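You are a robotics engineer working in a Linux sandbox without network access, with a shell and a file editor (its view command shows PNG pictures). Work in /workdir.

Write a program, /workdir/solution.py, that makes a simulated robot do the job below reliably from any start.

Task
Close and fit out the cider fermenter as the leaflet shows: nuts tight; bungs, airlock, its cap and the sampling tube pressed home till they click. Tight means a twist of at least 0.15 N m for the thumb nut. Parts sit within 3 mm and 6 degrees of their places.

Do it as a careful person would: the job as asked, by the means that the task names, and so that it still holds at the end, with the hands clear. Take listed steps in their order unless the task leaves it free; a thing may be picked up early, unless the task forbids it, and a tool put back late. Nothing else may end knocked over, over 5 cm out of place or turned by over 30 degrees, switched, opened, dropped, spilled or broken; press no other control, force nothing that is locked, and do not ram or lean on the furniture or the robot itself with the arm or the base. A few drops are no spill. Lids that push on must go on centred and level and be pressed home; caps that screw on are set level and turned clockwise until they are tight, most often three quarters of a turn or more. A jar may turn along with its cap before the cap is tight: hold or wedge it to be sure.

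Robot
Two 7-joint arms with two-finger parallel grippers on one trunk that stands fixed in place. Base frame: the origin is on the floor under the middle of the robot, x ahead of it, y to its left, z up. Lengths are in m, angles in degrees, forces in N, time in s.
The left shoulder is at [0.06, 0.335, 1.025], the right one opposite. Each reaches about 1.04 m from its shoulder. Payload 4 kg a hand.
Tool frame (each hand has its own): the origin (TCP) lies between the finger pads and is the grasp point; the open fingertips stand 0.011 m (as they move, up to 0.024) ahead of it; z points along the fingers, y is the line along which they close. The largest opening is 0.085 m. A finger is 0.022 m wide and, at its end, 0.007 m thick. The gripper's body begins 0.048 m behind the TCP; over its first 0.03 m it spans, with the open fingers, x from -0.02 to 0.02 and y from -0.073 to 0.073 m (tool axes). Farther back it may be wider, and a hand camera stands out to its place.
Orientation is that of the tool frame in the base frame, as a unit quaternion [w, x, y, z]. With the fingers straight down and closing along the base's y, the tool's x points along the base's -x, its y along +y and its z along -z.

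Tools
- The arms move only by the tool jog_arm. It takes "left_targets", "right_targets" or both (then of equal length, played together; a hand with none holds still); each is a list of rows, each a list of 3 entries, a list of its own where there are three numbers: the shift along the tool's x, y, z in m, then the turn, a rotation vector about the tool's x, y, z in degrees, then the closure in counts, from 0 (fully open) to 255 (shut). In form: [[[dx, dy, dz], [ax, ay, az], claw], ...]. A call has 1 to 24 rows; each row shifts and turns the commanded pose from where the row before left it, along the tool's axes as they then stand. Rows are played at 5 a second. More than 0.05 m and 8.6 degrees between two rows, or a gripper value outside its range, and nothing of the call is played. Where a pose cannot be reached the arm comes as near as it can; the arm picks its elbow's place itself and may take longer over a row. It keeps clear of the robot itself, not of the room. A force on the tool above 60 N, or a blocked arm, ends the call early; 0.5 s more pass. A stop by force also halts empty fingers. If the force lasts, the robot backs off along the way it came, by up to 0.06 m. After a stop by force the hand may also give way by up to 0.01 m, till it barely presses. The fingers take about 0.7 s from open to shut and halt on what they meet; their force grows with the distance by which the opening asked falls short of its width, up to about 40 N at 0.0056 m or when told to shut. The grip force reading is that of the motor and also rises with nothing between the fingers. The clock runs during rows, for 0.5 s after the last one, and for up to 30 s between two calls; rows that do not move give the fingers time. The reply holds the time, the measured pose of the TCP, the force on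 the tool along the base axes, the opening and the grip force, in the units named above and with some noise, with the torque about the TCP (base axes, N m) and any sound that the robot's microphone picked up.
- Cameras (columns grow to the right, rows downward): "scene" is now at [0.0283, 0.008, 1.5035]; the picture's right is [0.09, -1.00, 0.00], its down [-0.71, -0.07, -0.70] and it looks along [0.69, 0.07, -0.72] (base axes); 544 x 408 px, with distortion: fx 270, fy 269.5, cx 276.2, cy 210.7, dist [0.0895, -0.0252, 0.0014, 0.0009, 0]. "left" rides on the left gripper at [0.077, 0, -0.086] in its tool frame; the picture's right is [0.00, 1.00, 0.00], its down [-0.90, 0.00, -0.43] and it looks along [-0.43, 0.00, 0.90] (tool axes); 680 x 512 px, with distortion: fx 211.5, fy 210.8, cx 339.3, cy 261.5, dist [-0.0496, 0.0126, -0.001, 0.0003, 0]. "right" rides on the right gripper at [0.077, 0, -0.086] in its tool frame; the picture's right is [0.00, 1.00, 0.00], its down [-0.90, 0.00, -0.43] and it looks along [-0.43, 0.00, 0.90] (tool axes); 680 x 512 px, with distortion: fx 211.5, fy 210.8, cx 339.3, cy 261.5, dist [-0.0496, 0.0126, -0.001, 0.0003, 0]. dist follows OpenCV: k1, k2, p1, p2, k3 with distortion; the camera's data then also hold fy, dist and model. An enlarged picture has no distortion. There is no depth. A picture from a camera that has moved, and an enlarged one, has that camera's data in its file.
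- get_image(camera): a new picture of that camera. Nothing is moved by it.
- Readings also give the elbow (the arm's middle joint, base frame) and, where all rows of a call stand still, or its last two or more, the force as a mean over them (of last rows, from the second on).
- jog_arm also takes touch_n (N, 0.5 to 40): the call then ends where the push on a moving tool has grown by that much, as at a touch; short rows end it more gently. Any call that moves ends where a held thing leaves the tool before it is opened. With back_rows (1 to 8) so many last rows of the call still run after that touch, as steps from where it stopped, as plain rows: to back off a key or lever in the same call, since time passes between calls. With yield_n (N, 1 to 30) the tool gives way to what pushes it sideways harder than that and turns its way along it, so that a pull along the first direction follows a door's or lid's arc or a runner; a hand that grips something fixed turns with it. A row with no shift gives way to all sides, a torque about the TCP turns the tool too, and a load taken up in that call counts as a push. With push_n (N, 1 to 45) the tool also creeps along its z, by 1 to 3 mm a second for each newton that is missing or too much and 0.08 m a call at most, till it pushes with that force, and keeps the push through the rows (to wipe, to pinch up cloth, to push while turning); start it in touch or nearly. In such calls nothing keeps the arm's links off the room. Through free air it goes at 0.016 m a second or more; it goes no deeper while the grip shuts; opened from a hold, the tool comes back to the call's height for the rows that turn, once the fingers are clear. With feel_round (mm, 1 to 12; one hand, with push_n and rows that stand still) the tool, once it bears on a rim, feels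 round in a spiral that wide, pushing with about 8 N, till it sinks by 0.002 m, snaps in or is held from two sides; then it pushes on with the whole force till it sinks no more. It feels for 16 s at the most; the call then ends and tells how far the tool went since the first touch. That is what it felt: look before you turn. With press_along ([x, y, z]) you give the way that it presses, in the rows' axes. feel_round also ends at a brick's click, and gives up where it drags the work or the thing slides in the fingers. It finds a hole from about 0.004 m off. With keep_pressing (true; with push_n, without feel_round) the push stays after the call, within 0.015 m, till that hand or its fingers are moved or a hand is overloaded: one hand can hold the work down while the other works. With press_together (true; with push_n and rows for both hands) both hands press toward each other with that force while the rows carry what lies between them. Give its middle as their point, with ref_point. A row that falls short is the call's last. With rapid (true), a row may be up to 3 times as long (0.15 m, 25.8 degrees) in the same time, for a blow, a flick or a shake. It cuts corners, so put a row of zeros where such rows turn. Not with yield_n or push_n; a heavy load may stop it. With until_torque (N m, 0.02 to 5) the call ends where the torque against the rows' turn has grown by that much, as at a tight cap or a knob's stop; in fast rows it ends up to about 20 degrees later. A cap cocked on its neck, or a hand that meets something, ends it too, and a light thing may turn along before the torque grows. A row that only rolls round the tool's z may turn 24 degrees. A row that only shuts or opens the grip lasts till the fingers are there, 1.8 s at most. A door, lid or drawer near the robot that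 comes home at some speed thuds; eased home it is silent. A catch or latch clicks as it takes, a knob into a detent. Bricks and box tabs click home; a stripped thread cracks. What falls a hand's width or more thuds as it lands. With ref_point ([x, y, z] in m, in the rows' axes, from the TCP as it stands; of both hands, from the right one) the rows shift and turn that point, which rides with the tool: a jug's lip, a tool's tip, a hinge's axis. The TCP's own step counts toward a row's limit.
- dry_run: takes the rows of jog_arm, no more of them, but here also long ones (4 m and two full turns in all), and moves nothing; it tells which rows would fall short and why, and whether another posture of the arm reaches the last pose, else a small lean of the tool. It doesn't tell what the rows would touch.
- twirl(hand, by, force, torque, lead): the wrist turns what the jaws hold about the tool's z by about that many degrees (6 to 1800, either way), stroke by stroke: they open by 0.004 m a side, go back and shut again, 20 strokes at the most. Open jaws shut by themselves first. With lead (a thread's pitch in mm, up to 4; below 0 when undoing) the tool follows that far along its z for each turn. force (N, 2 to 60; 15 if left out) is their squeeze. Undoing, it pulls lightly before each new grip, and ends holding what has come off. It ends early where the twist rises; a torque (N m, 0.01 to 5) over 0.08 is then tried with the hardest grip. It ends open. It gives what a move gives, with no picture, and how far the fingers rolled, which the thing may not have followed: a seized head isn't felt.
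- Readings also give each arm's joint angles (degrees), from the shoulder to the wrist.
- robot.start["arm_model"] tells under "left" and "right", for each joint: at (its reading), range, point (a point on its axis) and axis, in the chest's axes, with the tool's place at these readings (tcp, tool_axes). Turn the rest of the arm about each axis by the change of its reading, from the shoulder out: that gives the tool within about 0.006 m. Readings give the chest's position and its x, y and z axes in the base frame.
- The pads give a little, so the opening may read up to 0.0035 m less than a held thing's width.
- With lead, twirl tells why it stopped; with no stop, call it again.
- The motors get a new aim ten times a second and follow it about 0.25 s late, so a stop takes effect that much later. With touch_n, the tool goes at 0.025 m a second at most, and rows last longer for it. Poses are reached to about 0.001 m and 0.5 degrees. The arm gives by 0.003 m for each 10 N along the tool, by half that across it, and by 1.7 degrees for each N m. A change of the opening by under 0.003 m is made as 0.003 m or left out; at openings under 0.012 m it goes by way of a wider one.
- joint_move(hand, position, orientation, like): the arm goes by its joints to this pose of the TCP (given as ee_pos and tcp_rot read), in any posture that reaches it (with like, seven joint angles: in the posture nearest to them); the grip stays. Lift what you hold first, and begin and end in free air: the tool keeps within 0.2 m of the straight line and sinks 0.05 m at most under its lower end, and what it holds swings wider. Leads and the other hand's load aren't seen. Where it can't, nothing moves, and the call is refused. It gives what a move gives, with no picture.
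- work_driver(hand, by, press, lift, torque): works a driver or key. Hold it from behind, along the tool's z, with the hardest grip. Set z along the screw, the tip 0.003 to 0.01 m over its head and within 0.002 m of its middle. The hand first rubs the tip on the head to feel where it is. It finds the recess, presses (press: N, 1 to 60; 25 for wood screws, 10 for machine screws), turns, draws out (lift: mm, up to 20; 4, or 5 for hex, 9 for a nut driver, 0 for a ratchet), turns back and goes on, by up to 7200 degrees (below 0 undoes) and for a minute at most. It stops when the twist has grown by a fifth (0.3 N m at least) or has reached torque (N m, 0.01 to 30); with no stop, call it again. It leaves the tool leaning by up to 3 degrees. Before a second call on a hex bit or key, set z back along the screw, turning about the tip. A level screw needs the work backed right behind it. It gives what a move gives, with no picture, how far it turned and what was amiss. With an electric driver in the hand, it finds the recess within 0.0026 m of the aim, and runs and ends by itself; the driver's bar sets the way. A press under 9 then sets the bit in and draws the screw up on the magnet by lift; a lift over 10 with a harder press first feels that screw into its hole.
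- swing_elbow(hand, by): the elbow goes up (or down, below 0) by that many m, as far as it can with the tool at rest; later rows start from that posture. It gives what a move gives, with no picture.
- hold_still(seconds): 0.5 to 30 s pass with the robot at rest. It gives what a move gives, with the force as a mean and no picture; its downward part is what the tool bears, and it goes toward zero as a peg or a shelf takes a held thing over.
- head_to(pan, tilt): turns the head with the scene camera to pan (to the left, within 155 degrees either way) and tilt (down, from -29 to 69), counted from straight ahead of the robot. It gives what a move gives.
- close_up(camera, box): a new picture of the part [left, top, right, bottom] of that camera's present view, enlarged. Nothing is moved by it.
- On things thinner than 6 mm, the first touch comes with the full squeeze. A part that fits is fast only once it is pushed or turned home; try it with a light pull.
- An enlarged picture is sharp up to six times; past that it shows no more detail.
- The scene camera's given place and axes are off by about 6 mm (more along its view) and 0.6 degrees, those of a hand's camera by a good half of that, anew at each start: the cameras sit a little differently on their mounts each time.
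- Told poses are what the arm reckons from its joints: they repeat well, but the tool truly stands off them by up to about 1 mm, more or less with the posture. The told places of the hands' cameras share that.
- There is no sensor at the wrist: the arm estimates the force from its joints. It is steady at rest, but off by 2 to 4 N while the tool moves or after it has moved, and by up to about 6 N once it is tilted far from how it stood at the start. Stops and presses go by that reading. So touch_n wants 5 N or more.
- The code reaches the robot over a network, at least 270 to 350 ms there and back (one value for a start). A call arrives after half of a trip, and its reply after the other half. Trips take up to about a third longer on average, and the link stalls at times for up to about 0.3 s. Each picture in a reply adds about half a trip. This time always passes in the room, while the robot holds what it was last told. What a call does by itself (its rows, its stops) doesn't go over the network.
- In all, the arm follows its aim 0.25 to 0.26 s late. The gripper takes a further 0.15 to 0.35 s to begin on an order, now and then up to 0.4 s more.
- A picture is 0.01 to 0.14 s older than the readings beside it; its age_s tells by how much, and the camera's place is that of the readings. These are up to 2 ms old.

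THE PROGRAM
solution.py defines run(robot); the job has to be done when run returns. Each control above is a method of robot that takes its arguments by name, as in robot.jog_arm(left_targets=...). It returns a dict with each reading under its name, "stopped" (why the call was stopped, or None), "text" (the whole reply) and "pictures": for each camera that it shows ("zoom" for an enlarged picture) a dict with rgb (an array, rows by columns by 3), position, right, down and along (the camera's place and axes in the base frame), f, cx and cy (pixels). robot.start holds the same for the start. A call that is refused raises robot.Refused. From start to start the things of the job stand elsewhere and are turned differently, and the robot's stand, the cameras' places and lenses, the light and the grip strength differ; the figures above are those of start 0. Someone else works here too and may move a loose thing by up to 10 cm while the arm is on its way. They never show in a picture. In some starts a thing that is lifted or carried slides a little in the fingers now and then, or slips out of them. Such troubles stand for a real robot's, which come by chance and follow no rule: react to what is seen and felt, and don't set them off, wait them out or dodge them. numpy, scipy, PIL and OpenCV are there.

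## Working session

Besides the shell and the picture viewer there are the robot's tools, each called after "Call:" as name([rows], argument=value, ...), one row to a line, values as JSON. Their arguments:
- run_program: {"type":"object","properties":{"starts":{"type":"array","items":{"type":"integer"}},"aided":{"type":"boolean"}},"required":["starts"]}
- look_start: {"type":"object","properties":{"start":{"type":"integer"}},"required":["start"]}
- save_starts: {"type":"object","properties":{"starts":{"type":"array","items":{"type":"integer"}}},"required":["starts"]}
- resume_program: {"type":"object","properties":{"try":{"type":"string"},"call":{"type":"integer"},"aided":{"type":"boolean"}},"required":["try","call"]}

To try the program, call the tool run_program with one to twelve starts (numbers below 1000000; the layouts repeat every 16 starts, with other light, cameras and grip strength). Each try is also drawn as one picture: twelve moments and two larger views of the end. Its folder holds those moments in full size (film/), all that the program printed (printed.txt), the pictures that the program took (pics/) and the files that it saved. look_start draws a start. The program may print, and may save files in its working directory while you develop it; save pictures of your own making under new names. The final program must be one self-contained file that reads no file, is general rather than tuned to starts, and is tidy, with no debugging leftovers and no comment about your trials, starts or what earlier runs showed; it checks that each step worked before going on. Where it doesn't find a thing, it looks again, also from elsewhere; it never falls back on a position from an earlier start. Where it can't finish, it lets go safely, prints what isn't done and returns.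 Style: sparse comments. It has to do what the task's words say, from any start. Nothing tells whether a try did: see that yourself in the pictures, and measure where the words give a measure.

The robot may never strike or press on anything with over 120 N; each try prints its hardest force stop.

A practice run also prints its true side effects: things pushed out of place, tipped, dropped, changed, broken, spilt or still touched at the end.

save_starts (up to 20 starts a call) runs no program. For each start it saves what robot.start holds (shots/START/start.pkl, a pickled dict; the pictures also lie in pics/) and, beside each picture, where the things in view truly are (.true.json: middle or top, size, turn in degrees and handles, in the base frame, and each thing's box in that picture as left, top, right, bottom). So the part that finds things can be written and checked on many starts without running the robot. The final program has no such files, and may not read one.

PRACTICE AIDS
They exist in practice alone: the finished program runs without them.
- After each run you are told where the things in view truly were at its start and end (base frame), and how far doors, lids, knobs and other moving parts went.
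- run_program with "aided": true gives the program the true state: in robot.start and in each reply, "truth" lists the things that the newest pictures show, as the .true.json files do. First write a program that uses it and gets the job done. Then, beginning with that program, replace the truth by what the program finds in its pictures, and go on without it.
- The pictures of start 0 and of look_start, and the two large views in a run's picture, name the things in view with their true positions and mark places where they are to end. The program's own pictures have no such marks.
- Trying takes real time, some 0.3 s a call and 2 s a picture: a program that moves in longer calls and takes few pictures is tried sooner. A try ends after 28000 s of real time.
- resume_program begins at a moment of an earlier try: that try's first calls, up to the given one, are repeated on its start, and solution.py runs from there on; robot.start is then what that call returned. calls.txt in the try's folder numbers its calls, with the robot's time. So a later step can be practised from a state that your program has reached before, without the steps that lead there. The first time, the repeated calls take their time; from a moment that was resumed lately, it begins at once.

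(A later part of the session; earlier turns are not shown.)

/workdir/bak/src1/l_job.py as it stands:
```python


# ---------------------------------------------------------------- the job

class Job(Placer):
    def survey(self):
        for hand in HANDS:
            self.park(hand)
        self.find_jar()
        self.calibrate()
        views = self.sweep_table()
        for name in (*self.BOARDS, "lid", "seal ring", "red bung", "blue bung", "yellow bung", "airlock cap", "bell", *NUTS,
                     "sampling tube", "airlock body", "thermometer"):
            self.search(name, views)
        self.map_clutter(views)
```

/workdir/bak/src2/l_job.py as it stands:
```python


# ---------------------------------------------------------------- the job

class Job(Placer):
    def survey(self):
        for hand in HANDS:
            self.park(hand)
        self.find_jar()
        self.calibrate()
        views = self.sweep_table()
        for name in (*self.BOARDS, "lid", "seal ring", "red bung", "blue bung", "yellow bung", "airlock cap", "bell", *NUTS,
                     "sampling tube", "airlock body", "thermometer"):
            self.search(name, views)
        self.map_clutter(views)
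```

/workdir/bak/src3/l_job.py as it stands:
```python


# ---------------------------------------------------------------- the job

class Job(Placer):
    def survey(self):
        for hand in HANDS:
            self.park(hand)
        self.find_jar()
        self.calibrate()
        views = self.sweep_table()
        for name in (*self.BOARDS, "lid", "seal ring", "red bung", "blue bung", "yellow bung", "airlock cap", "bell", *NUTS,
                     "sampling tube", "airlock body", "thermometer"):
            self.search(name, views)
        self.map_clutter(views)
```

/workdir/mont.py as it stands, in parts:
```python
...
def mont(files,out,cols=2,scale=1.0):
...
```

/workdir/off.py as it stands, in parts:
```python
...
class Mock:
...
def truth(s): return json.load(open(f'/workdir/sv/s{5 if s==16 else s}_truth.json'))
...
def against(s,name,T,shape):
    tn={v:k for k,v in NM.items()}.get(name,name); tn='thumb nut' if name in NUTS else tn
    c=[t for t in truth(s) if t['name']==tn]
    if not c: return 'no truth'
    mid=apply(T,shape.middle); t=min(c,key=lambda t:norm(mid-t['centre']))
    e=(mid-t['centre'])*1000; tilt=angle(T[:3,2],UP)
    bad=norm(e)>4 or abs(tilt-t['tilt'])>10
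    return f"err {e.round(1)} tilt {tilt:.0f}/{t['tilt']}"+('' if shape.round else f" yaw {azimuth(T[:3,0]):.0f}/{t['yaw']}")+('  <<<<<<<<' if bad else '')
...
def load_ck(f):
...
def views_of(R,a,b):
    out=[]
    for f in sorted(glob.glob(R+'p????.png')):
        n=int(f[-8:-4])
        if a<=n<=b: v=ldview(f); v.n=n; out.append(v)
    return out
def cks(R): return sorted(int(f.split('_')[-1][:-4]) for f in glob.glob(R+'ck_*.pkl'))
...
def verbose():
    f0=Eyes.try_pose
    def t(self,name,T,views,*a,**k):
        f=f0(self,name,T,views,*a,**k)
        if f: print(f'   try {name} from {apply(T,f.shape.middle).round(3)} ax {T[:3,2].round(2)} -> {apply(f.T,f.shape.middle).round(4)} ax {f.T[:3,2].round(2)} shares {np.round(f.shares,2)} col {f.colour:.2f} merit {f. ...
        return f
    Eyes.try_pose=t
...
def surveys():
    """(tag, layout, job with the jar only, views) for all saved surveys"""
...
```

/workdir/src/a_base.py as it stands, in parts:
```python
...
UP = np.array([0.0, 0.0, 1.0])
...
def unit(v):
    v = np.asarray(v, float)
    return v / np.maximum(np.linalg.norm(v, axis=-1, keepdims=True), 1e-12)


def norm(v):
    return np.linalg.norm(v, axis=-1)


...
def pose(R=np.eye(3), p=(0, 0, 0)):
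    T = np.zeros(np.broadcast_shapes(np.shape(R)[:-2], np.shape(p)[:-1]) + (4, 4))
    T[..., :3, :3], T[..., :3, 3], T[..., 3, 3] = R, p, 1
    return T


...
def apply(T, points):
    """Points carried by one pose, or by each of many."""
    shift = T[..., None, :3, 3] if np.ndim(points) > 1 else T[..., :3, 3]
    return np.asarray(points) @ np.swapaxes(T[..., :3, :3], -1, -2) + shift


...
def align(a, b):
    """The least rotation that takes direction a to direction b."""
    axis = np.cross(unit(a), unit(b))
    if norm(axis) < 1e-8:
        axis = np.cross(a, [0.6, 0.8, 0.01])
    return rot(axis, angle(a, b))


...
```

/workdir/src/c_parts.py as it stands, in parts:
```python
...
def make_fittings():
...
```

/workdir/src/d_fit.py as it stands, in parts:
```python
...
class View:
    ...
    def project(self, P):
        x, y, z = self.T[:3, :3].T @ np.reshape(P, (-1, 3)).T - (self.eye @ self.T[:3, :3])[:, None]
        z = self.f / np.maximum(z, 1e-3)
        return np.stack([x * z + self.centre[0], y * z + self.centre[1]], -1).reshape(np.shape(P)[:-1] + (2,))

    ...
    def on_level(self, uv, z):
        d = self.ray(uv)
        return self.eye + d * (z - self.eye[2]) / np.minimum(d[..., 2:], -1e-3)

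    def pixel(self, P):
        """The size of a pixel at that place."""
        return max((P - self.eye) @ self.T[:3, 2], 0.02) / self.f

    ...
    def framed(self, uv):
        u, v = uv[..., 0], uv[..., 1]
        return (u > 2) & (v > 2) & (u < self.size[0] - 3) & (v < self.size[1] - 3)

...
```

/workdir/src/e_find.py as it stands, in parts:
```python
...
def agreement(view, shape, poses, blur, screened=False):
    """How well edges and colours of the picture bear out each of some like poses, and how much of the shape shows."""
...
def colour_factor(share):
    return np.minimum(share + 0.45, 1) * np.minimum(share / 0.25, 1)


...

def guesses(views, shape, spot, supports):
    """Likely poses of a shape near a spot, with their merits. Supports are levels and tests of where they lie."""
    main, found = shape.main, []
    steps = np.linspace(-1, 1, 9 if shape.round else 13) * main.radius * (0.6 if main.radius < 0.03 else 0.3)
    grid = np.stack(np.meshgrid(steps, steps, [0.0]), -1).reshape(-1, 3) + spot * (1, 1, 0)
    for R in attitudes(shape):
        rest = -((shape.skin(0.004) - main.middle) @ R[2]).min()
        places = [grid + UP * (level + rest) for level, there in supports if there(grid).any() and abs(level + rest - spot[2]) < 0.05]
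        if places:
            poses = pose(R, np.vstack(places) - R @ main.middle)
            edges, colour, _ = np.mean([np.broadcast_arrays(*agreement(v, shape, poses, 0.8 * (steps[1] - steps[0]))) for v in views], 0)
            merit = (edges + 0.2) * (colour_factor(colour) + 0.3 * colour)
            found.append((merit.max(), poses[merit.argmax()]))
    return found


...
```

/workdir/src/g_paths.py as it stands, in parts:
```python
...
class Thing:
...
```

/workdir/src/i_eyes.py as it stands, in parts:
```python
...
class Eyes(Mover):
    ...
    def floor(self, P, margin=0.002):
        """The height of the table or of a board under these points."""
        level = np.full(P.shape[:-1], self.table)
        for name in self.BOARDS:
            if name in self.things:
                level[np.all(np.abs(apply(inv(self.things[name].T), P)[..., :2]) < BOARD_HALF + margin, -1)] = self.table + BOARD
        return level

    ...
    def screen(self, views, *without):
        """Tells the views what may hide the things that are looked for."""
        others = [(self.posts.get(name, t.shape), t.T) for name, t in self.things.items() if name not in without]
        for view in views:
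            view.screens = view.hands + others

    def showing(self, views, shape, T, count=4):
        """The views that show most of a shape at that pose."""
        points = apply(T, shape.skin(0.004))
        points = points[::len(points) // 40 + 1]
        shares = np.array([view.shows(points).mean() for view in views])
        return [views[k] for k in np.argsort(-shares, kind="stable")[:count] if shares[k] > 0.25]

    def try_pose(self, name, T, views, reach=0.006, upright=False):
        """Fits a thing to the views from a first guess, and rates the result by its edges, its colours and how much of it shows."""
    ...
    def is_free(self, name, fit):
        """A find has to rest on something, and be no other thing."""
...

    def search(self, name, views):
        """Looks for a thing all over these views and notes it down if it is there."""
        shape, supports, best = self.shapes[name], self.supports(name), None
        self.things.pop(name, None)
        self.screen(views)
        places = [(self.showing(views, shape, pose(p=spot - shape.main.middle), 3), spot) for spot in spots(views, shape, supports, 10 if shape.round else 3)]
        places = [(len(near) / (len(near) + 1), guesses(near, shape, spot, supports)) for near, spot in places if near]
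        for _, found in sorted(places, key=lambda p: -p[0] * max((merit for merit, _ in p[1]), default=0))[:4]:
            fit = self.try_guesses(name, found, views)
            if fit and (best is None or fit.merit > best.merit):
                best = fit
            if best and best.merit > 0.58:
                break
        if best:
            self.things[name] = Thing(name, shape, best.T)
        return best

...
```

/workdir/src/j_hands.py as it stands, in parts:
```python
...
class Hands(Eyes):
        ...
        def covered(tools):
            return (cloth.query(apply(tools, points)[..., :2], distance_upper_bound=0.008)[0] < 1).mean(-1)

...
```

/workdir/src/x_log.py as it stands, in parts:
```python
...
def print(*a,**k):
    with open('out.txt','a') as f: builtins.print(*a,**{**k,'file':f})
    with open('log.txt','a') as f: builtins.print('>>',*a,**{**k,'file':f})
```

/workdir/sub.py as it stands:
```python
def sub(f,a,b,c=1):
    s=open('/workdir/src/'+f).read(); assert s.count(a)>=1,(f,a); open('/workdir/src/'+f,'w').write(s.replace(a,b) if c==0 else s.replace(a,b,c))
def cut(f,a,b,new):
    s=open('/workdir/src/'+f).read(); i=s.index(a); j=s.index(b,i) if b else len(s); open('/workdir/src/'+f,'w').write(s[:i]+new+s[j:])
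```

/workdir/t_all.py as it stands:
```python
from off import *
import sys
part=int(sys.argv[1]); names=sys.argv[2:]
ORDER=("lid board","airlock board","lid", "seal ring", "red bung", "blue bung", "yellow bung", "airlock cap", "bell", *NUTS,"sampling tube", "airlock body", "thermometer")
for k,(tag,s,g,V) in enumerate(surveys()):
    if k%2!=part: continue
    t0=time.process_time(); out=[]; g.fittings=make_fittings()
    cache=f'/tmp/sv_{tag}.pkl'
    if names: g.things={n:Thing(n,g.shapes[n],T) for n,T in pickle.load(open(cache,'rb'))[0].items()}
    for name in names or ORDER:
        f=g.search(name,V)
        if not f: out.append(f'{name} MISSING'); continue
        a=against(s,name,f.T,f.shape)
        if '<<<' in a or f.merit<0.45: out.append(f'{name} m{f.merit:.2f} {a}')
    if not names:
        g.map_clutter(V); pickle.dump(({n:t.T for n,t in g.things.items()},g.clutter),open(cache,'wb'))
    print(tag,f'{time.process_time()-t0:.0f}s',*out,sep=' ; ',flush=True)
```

```bash
cd /workdir && cat >> src/e_find.py <<'E'


def lying_along_lines(view, shape, floor):
    """Poses of a long, thin shape that would make one of the view's straight lines, with their merits."""
    edges = cv2.Canny(view.rgb, 60, 120) * ~view.covered([(s, T) for s, T in view.screens if s.solid])
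    length = 0.4 * shape.height / view.pixel(view.on_level(view.size / 2, floor(view.eye)))
    lines, found = cv2.HoughLinesP(edges, 1, np.radians(1), int(length / 2), None, length, 4), []
    for line in () if lines is None else lines.reshape(-1, 2, 2):
        for uv in (line, line[::-1]):
            ends = view.on_level(uv, floor(view.on_level(uv, floor(view.eye))) [:, None] + [[0.003], [0.013]])
            if 0.35 < norm(ends[1] - ends[0]) / shape.height < 1.1:
                axis = unit(ends[1] - ends[0])
                poses = pose(align(UP, axis), ends[0] + np.arange(-0.04, 0.006, 0.003)[:, None] * axis)
                merit = agreement(view, shape, poses, 0.0015)[0]
                found.append((merit.max(), poses[merit.argmax()]))
    return found
E
cat > /tmp/r10.py <<'E'
from off import *
want=sys.argv[1:]
for tag,s,g,V in surveys():
    if tag not in want: continue
    g.things={n:Thing(n,g.shapes[n],T) for n,T in pickle.load(open(f'/tmp/sv_{tag}.pkl','rb'))[0].items() if n!='thermometer'}; g.fittings=make_fittings()
    sh=g.shapes['thermometer']; g.screen(V); t0=time.time()
    tr=[t for t in truth(s) if t['name']=='thermometer'][0]
    F=[(m,T,v.n) for v in V for m,T in lying_along_lines(v,sh,g.floor)]
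    print(tag,len(F),round(time.time()-t0,1),tr['centre'],tr['tilt'])
    for m,T,n in sorted(F,key=lambda f:-f[0])[:8]:
        f=g.try_pose('thermometer',T,V)
        print('  ',n,round(m,2),apply(T,sh.middle).round(3),T[:3,2].round(1),'->',f and f'{np.round(f.shares,2)} col {f.colour:.2f} merit {f.merit:.2f} {against(s,"thermometer",f.T,sh)}')
E
./py /tmp/r10.py 026_start59 026_start62 sv12 sv14
```

```text
026_start59 339 1.7 [0.731, -0.199, 0.761] 81
   31 0.52 [ 0.559 -0.58   0.746] [-1.  -0.   0.1] -> [0.25 0.28] col 0.05 merit 0.03 err [-180.4 -382.3  -22.1] tilt 84/81  <<<<<<<<
   31 0.52 [ 0.56  -0.58   0.748] [-1.  -0.   0.1] -> [0.39 0.3 ] col 0.00 merit 0.00 err [-180.2 -380.6  -20.8] tilt 85/81  <<<<<<<<
   31 0.48 [ 0.642 -0.435  0.759] [-1.  -0.1  0.1] -> [0.6  0.4  0.62 0.47] col 0.00 merit 0.00 err [ -86.  -231.1  -13.5] tilt 88/81  <<<<<<<<
   35 0.46 [ 0.584 -0.15   0.756] [-1.   0.1  0.1] -> [0.27 0.14 0.29 0.26] col 0.09 merit 0.05 err [-163.2   43.   -10.8] tilt 84/81  <<<<<<<<
   42 0.44 [0.89  0.343 0.751] [-0.   1.   0.2] -> [0.45 0.28 0.2  0.27] col 0.80 merit 0.30 err [160.5 537.6  -6.5] tilt 74/81  <<<<<<<<
   44 0.43 [0.845 0.251 0.756] [-0.  -1.   0.2] -> [0.32 0.32 0.3  0.26] col 0.00 merit 0.00 err [116.6 434.6 -11.2] tilt 87/81  <<<<<<<<
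   42 0.43 [0.844 0.253 0.759] [-0.  -1.   0.1] -> [0.25 0.24 0.2  0.19] col 0.00 merit 0.00 err [119.7 440.9 -12.9] tilt 90/81  <<<<<<<<
   29 0.43 [ 0.775 -0.426  0.757] [ 0.9 -0.1  0.4] -> [0.13 0.33 0.26 0.11] col 0.07 merit 0.03 err [  40.4 -223.1   -3.5] tilt 77/81  <<<<<<<<
026_start62 461 1.8 [0.925, -0.136, 0.751] 81
   34 0.56 [ 0.555 -0.271  0.759] [-0.1 -1.   0.1] -> [0.2  0.23 0.16 0.18] col 0.26 merit 0.14 err [-371.7 -137.4   -4.9] tilt 86/81  <<<<<<<<
   34 0.55 [ 0.555 -0.272  0.759] [-0.1 -1.   0.1] -> [0.35 0.37 0.26 0.14] col 0.26 merit 0.20 err [-371.5 -136.2    1.9] tilt 87/81  <<<<<<<<
   26 0.54 [ 0.926 -0.138  0.749] [ 0.1 -1.   0.1] -> [0.52 0.59 0.53 0.56] col 0.44 merit 0.49 err [ 0.5  0.2 -0.3] tilt 80/81
   26 0.51 [ 0.926 -0.134  0.754] [ 0.  -1.   0.2] -> [0.52 0.59 0.53 0.56] col 0.44 merit 0.49 err [ 0.5  0.1 -0.3] tilt 80/81
   43 0.5 [0.911 0.245 0.75 ] [-0.1 -1.   0.1] -> [0.25 0.24 0.28 0.27] col 0.85 merit 0.26 err [ -9.8 396.7   7.7] tilt 85/81  <<<<<<<<
   32 0.5 [ 0.571 -0.538  0.752] [-1.  -0.   0.1] -> [0.26 0.27] col 0.00 merit 0.00 err [-350.5 -399.7   -5.4] tilt 86/81  <<<<<<<<
   20 0.49 [ 0.93  -0.136  0.749] [ 0.1 -1.   0.1] -> [0.53 0.6  0.53 0.56] col 0.44 merit 0.49 err [ 0.5  0.1 -0.3] tilt 80/81
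   24 0.48 [ 0.924 -0.135  0.752] [ 0.1 -1.   0.1] -> [0.52 0.59 0.53 0.53] col 0.45 merit 0.49 err [ 0.4  0.1 -0.1] tilt 80/81
sv12 368 1.6 [0.75, -0.14, 0.756] 75
   2 0.51 [ 0.752 -0.135  0.747] [ 0.  -1.   0.2] -> [0.59 0.61 0.54 0.61] col 0.45 merit 0.53 err [ 1.2  0.4 -0.8] tilt 76/75
   3 0.5 [ 0.751 -0.141  0.753] [ 0.  -1.   0.2] -> [0.6  0.61 0.53 0.62] col 0.45 merit 0.53 err [ 1.2  0.3 -1. ] tilt 76/75
   6 0.49 [ 0.563 -0.579  0.747] [-1.  -0.   0.1] -> [0.49 0.21] col 0.00 merit 0.00 err [-188.6 -439.2  -19.1] tilt 85/75  <<<<<<<<
   3 0.44 [ 0.752 -0.142  0.754] [ 0.  -1.   0.2] -> [0.59 0.61 0.53 0.61] col 0.45 merit 0.53 err [ 1.2  0.4 -0.8] tilt 76/75
   2 0.44 [0.816 0.186 0.749] [ 1.  -0.1  0.1] -> [0.29 0.23 0.29 0.21] col 0.00 merit 0.00 err [ 64.7 340.1 -11.5] tilt 90/75  <<<<<<<<
   6 0.44 [ 0.561 -0.581  0.745] [-1.  -0.   0.1] -> [0.48 0.23] col 0.00 merit 0.00 err [-188.7 -439.3  -18.4] tilt 84/75  <<<<<<<<
   4 0.43 [ 0.704 -0.662  0.748] [-1.   0.1  0.1] -> [0.17 0.44] col 0.00 merit 0.00 err [ -51.7 -548.5  -26.2] tilt 65/75  <<<<<<<<
   2 0.42 [0.778 0.184 0.75 ] [-1.  -0.2  0.1] -> [0.1  0.2  0.16 0.13] col 0.00 merit 0.00 err [  7.6 333.2  -7. ] tilt 85/75  <<<<<<<<
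sv14 419 1.7 [0.925, -0.136, 0.751] 81
   7 0.57 [ 0.557 -0.272  0.757] [-0.1 -1.   0.1] -> [0.37 0.41 0.23 0.32] col 0.00 merit 0.00 err [-370.1 -136.2   -2.8] tilt 88/81  <<<<<<<<
   3 0.55 [ 0.925 -0.135  0.753] [ 0.1 -1.   0.2] -> [0.53 0.57 0.55 0.49] col 0.45 merit 0.48 err [ 2.2 -0.7 -0.5] tilt 80/81
   7 0.55 [ 0.555 -0.286  0.765] [-0.1 -1.   0.2] -> [0.4  0.23 0.32 0.37] col 0.00 merit 0.00 err [-370.  -136.    -1.9] tilt 87/81  <<<<<<<<
   1 0.52 [ 0.593 -0.334  0.759] [-1.   0.2  0.1] -> [0.32 0.39 0.33 0.28] col 0.00 merit 0.00 err [-328.8 -200.7   -2.8] tilt 89/81  <<<<<<<<
   13 0.5 [0.811 0.56  0.748] [ 1.  -0.1  0.2] -> [0.21 0.17 0.16 0.26] col 0.00 merit 0.00 err [-109.9  695.3   -0.5] tilt 82/81  <<<<<<<<
   2 0.49 [ 0.927 -0.137  0.752] [ 0.1 -1.   0.2] -> [0.52 0.57 0.55 0.49] col 0.45 merit 0.48 err [ 2.2 -0.7 -0.5] tilt 80/81
   3 0.47 [ 0.929 -0.138  0.749] [ 0.1 -1.   0.1] -> [0.52 0.57 0.55 0.49] col 0.45 merit 0.48 err [ 2.2 -0.7 -0.4] tilt 80/81
   5 0.45 [ 0.783 -0.374  0.753] [ 1.  -0.2  0.2] -> [0.13 0.17 0.53 0.47] col 0.07 merit 0.05 err [-137.2 -232.7   -4.9] tilt 82/81  <<<<<<<<
```

```bash
cd /workdir && cat > /tmp/e5.py <<'E'
from sub import *
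sub('e_find.py','''def guesses(views''','''def likelihood(views, shape, poses, blur):
    edges, colour, _ = np.mean([np.broadcast_arrays(*agreement(view, shape, poses, blur)) for view in views], 0)
    return (edges + 0.2) * (colour_factor(colour) + 0.3 * colour)


def guesses(views''')
cut('e_find.py','            edges, colour, _ = np.mean([np.broadcast_arrays(*agreement(v, shape','            found.append((merit.max()','''            merit = likelihood(views, shape, poses, 0.8 * (steps[1] - steps[0]))
''')
cut('e_find.py','def lying_along_lines',None,'''def along_lines(view, shape, floor):
    """Poses in which a long, thin shape would lie along one of the view's straight lines, with their merits."""
    edges = cv2.Canny(view.rgb, 60, 120) * ~view.covered([(s, T) for s, T in view.screens if s.solid])
    level = floor(view.eye)
    length = 0.4 * shape.height / view.pixel(view.on_level(view.size / 2, level))
    lines, found = cv2.HoughLinesP(edges, 1, np.radians(1), int(length / 2), None, length, 4), []
    for line in () if lines is None else lines.reshape(-1, 2, 2):
        for uv in (line, line[::-1]):
            foot, top = view.on_level(uv, floor(view.on_level(uv, level))[:, None] + [[0.003], [0.013]])
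            if 0.35 < norm(top - foot) / shape.height < 1.1:
                poses = pose(align(UP, top - foot), foot + np.arange(-0.04, 0.006, 0.003)[:, None] * unit(top - foot))
                merit = agreement(view, shape, poses, 0.0015)[0]
                found.append((merit.max(), poses[merit.argmax()]))
    return found
''')
sub('i_eyes.py','''    def search(self, name, views):''','''    def search_by_stem(self, name, views):
        """Bare metal takes on the colours round it, so a lying stem is also looked for as a line."""
        shape, rated = self.shapes[name], []
        for _, T in sorted((f for view in views for f in along_lines(view, shape, self.floor)), key=lambda f: -f[0])[:80]:
            near = self.showing(views, shape, T, 3)
            rated.append((likelihood(near, shape, T[None], 0.003)[0] if near else 0, T))
        fits = [self.try_pose(name, T, views) for _, T in sorted(rated, key=lambda f: -f[0])[:10]]
        return [f for f in fits if f and f.merit > 0.33 and self.is_free(name, f)]

    def search(self, name, views):''')
sub('i_eyes.py','''                break
        if best:
            self.things[name] = Thing(name, shape, best.T)''','''                break
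        if name == "thermometer" and not (best and best.merit > 0.58):
            best = max(filter(None, [best, *self.search_by_stem(name, views)]), key=lambda f: f.merit, default=None)
        if best:
            self.things[name] = Thing(name, shape, best.T)''')
E
./py /tmp/e5.py; (./py t_all.py 0 thermometer > /tmp/a0.txt 2>&1 & ./py t_all.py 1 thermometer > /tmp/a1.txt 2>&1; wait); cat /tmp/a0.txt /tmp/a1.txt | cut -c1-160 | awk 'NF>3'; cat > /tmp/r11.py <<'E'
from off import *
verbose()
R='runs/026_start62/'
g=load_ck(R+'ck_511.pkl'); V=views_of(R,512,545)
f=g.search('thermometer',V); print(f and against(14,'thermometer',f.T,f.shape))
R='runs/026_start59/'; V=views_of(R,0,cks(R)[0])[-16:]; tr=np.array([0.731,-0.199,0.761]); ims=[]
for v in V:
    uv=v.project(tr[None])[0]
    if v.framed(uv):
        x,y=uv.astype(int); ims+=[cv2.copyMakeBorder(v.rgb[:,:,::-1],150,150,150,150,0)[y:y+300,x:x+300]]
mont(ims[:4],'/tmp/m.png',4,1.2)
E
./py /tmp/r11.py | awk '$NF>0.25 || /err|None/' | cut -c1-200
```

```text
   try thermometer from [1.186 0.096 0.749] ax [-0.18  0.97  0.13] -> [1.1732 0.0994 0.7609] ax [ 0.15  0.98 -0.12] shares [0.38] col 0.57 merit 0.32
   try thermometer from [0.908 0.243 0.749] ax [-0.26 -0.96  0.11] -> [0.9196 0.2528 0.7486] ax [-0.04 -1.    0.08] shares [0.34 0.26 0.33 0.18] col 0.91 merit 0.28
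   try thermometer from [0.916 0.237 0.75 ] ax [-0.24 -0.96  0.11] -> [0.9194 0.2528 0.7472] ax [ 0.01 -0.99  0.11] shares [0.33 0.28 0.28 0.22] col 0.93 merit 0.28
   try thermometer from [0.914 0.233 0.751] ax [-0.18 -0.98  0.11] -> [0.9193 0.2527 0.7477] ax [ 0.01 -1.    0.09] shares [0.28 0.28 0.22 0.29] col 0.94 merit 0.27
None
```

View /tmp/m.png

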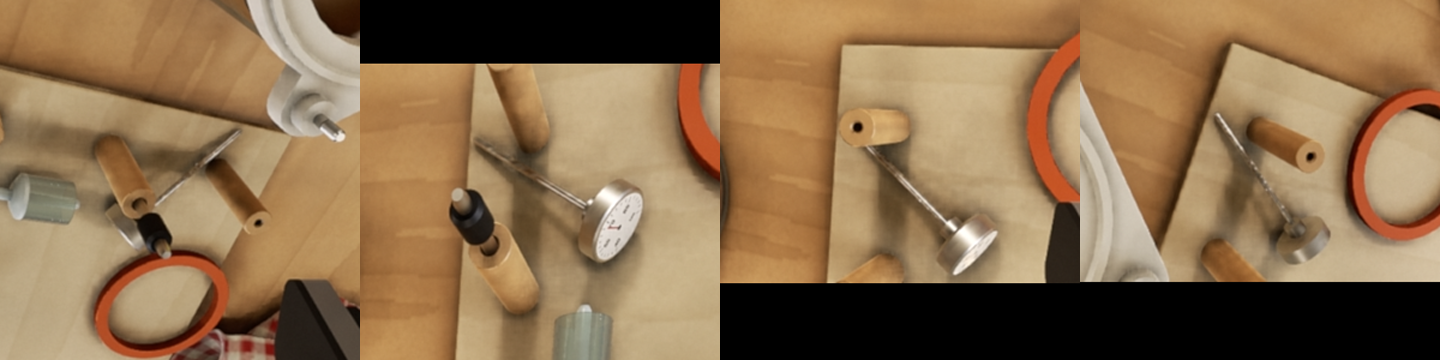

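```bash
cd /workdir && ls && wc -l src/*.py && tail -5 /tmp/a0.txt /tmp/a1.txt
```

```text
all_search.sh
bak
build.sh
crop.py
dev.py
lg
mont.py
off.py
pics
py
runs
shots
solution.py
src
start0
sub.py
sv
t_all.py
t_cal.py
t_clut.py
t_col.py
t_col2.py
t_crop.py
t_dbg.py
t_geo.py
t_geo2.py
t_geo3.py
t_geo4.py
t_geo5.py
t_grip.py
t_jar.py
t_kin.py
t_mock.py
t_mock2.py
t_plan.py
t_prof.py
t_search.py
t_spot.py
   194 src/a_base.py
   219 src/b_shapes.py
   119 src/c_parts.py
   274 src/d_fit.py
   147 src/e_find.py
   182 src/f_rig.py
   185 src/g_paths.py
   110 src/h_grips.py
   343 src/i_eyes.py
   347 src/j_hands.py
   282 src/k_place.py
   151 src/l_job.py
    72 src/x_dev.py
    42 src/x_geo.py
    46 src/x_log.py
    61 src/x_rig0.py
    14 src/x_survey.py
    13 src/x_t1.py
    27 src/x_t2.py
    14 src/x_t3.py
    15 src/x_t4.py
     5 src/x_t5.py
    14 src/x_t6.py
  2876 total
```

```bash
cd /workdir && cat src/l_job.py
```

```text
# ---------------------------------------------------------------- the job

class Job(Placer):
    """Goes through the leaflet's steps, and tries a step again where it fails."""

    ATTEMPTS = 9

    def survey(self):
        for hand in HANDS:
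            self.park(hand)
        self.find_jar()
        self.calibrate()
        self.survey_table()
        for name in self.BOARDS:
            if name not in self.things:
                self.find(name)

    def share_out_nuts(self):
        """Gives each stud the nut that gets there more easily."""
        if all(name in self.things for name in NUTS):
            costs = []
            for _ in range(2):
                costs.append(sum(min(self.choose(name)[0], 20) for name in NUTS))
                self.swap_nuts()
            if costs[1] < costs[0]:
                self.swap_nuts()

    def swap_nuts(self):
        first, second = (self.things[name] for name in NUTS)
        first.T, second.T = second.T, first.T

    def holder(self):
        return next((hand for hand in HANDS if self.held[hand]), None)

    def install(self, name):
        fitting, hand = self.fittings[name], self.holder()
        if not ((hand or name in self.things) and self.is_in(name) and (hand or fitting.rest or self.fits(name, 1.25))):
            hand = hand or self.fetch(name)
            if self.way_home(hand)[0] == np.inf:
                hand = self.pass_over(hand)
            print(name, hand, self.gap(hand), "lean", round(angle(self.tool(hand)[:3, 2], -UP)), self.state["time"])
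            self.bring(hand)
            self.clicked = False
            self.enter(hand)
        if name in NUTS:
            if not self.screw(hand, name):
                self.is_home(name)
                raise Trouble(f"the {name} did not get tight")
        elif hand:
            if fitting.pressed and not self.clicked:
                self.press(hand, self.height(hand) + 0.004)
            self.release(hand)
        if fitting.pressed and not self.clicked:
            self.is_home(name)
            if self.is_in(name):
                self.thumb(name)
        if not self.is_home(name):
            raise Trouble(f"the {name} does not sit in its place")
        if fitting.pressed and not self.clicked:
            if self.strictness > 0.85:
                raise Trouble(f"the {name} has not clicked")
            self.doubts.append(f"the {name} sits in its place, but no click was heard")
        off = inv(self.home(name)) @ self.things[name].T
        self.things[name].T = self.home(name) @ (pose(rot(UP, azimuth(off[:3, 0])), off[:3, 3] * (1, 1, 0)) if name == "lid" else np.eye(4))
        self.fitted.append(name)
        self.clicked, self.tried = False, []

    def recover(self, name, afresh):
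        """Gets the hands clear after a step went wrong, and finds out what became of their load."""
        for hand in HANDS:
            self.aims[hand], self.claims[hand] = self.tool(hand), []
        self.call("hold_still", seconds=1.0)
        lost = {}
        for hand in HANDS:
            load = self.held[hand]
            if load and (not self.holding(hand) or self.held[OTHER[hand]] and self.holding(OTHER[hand])):
                lost[load.name] = apply(self.tool(hand) @ load.T, load.shape.middle)
                self.let_go(hand, 0.04)
        hand = self.holder()
        if hand and not (self.held[hand].name == name and self.is_in(name)):
            if self.held[hand].name == name and self.offset(name)[0] < 0.02:
                self.draw_out(hand)
            if afresh or self.held[hand].name != name:
                self.put_down(hand)
        if not hand and not lost and name in self.things and self.offset(name)[0] < 0.01:
            self.is_home(name)
        for part, place in lost.items() if not hand else ():
            if part == name and norm((place - self.home(name)[:3, 3])[:2]) < 0.03:
                self.things[name] = Thing(name, self.shapes[name], self.home(name))
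                self.is_home(name)
            else:
                self.find(part, place)

    def persist(self, step, *parts):
        last = None
        for attempt in range(self.ATTEMPTS):
            self.strictness = max(1 - 0.1 * attempt, 0.5)
            try:
                if attempt:
                    with suppress(Trouble):
                        self.recover(*parts or [None], attempt % 2 == 0)
                if isinstance(last, JarLost) and not (self.holder() and self.is_in(self.held[self.holder()].name)):
                    with suppress(Trouble):
                        self.follow_jar()
                return step(*parts)
            except (Trouble, ArithmeticError, LookupError, ValueError) as trouble:
                print(f"Trouble: {trouble}.")
                self.oops(trouble)
                last = trouble
        raise Trouble("it failed too often")

    def review(self):
        """Looks the finished work over, and mends what a later step has disturbed."""
        top, views = apply(self.things["lid"].T, UP * 0.04), []
        for hand in HANDS:
            with suppress(Trouble):
                views.append(self.watch(hand, self.things["lid"], (45, 57), [0.24, 0.3], 0.11, views, top))
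        for name in (*NUTS, *[c + " bung" for c in PORTS], "airlock cap", "thermometer", "sampling tube"):
            home = False
            with suppress(Trouble):
                home = views and self.inspect(name, views) and self.fits(name, 1.25) or self.is_home(name)
            if home:
                self.things[name].T = self.home(name)
            else:
                self.fitted.remove(name)
                self.persist(self.install, name)

    def wind_up(self):
        with suppress(Trouble):
            if self.holder():
                self.recover(None, True)
        for hand in HANDS:
            with suppress(Trouble):
                self.park(hand)

    def work(self):
        self.doubts = []
        try:
            self.persist(self.survey)
            for name in self.fittings:
                if name == NUTS[0]:
                    self.share_out_nuts()
                self.persist(self.install, name)
            self.review()
        except Trouble as trouble:
            print(f"Giving up: {trouble}.")
        self.wind_up()
        left = [name for name in self.fittings if name not in self.fitted]
        print("Not done: " + ", ".join(left) + "." if left else "The fermenter is closed and fitted out.", *self.doubts, sep="\n")
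```

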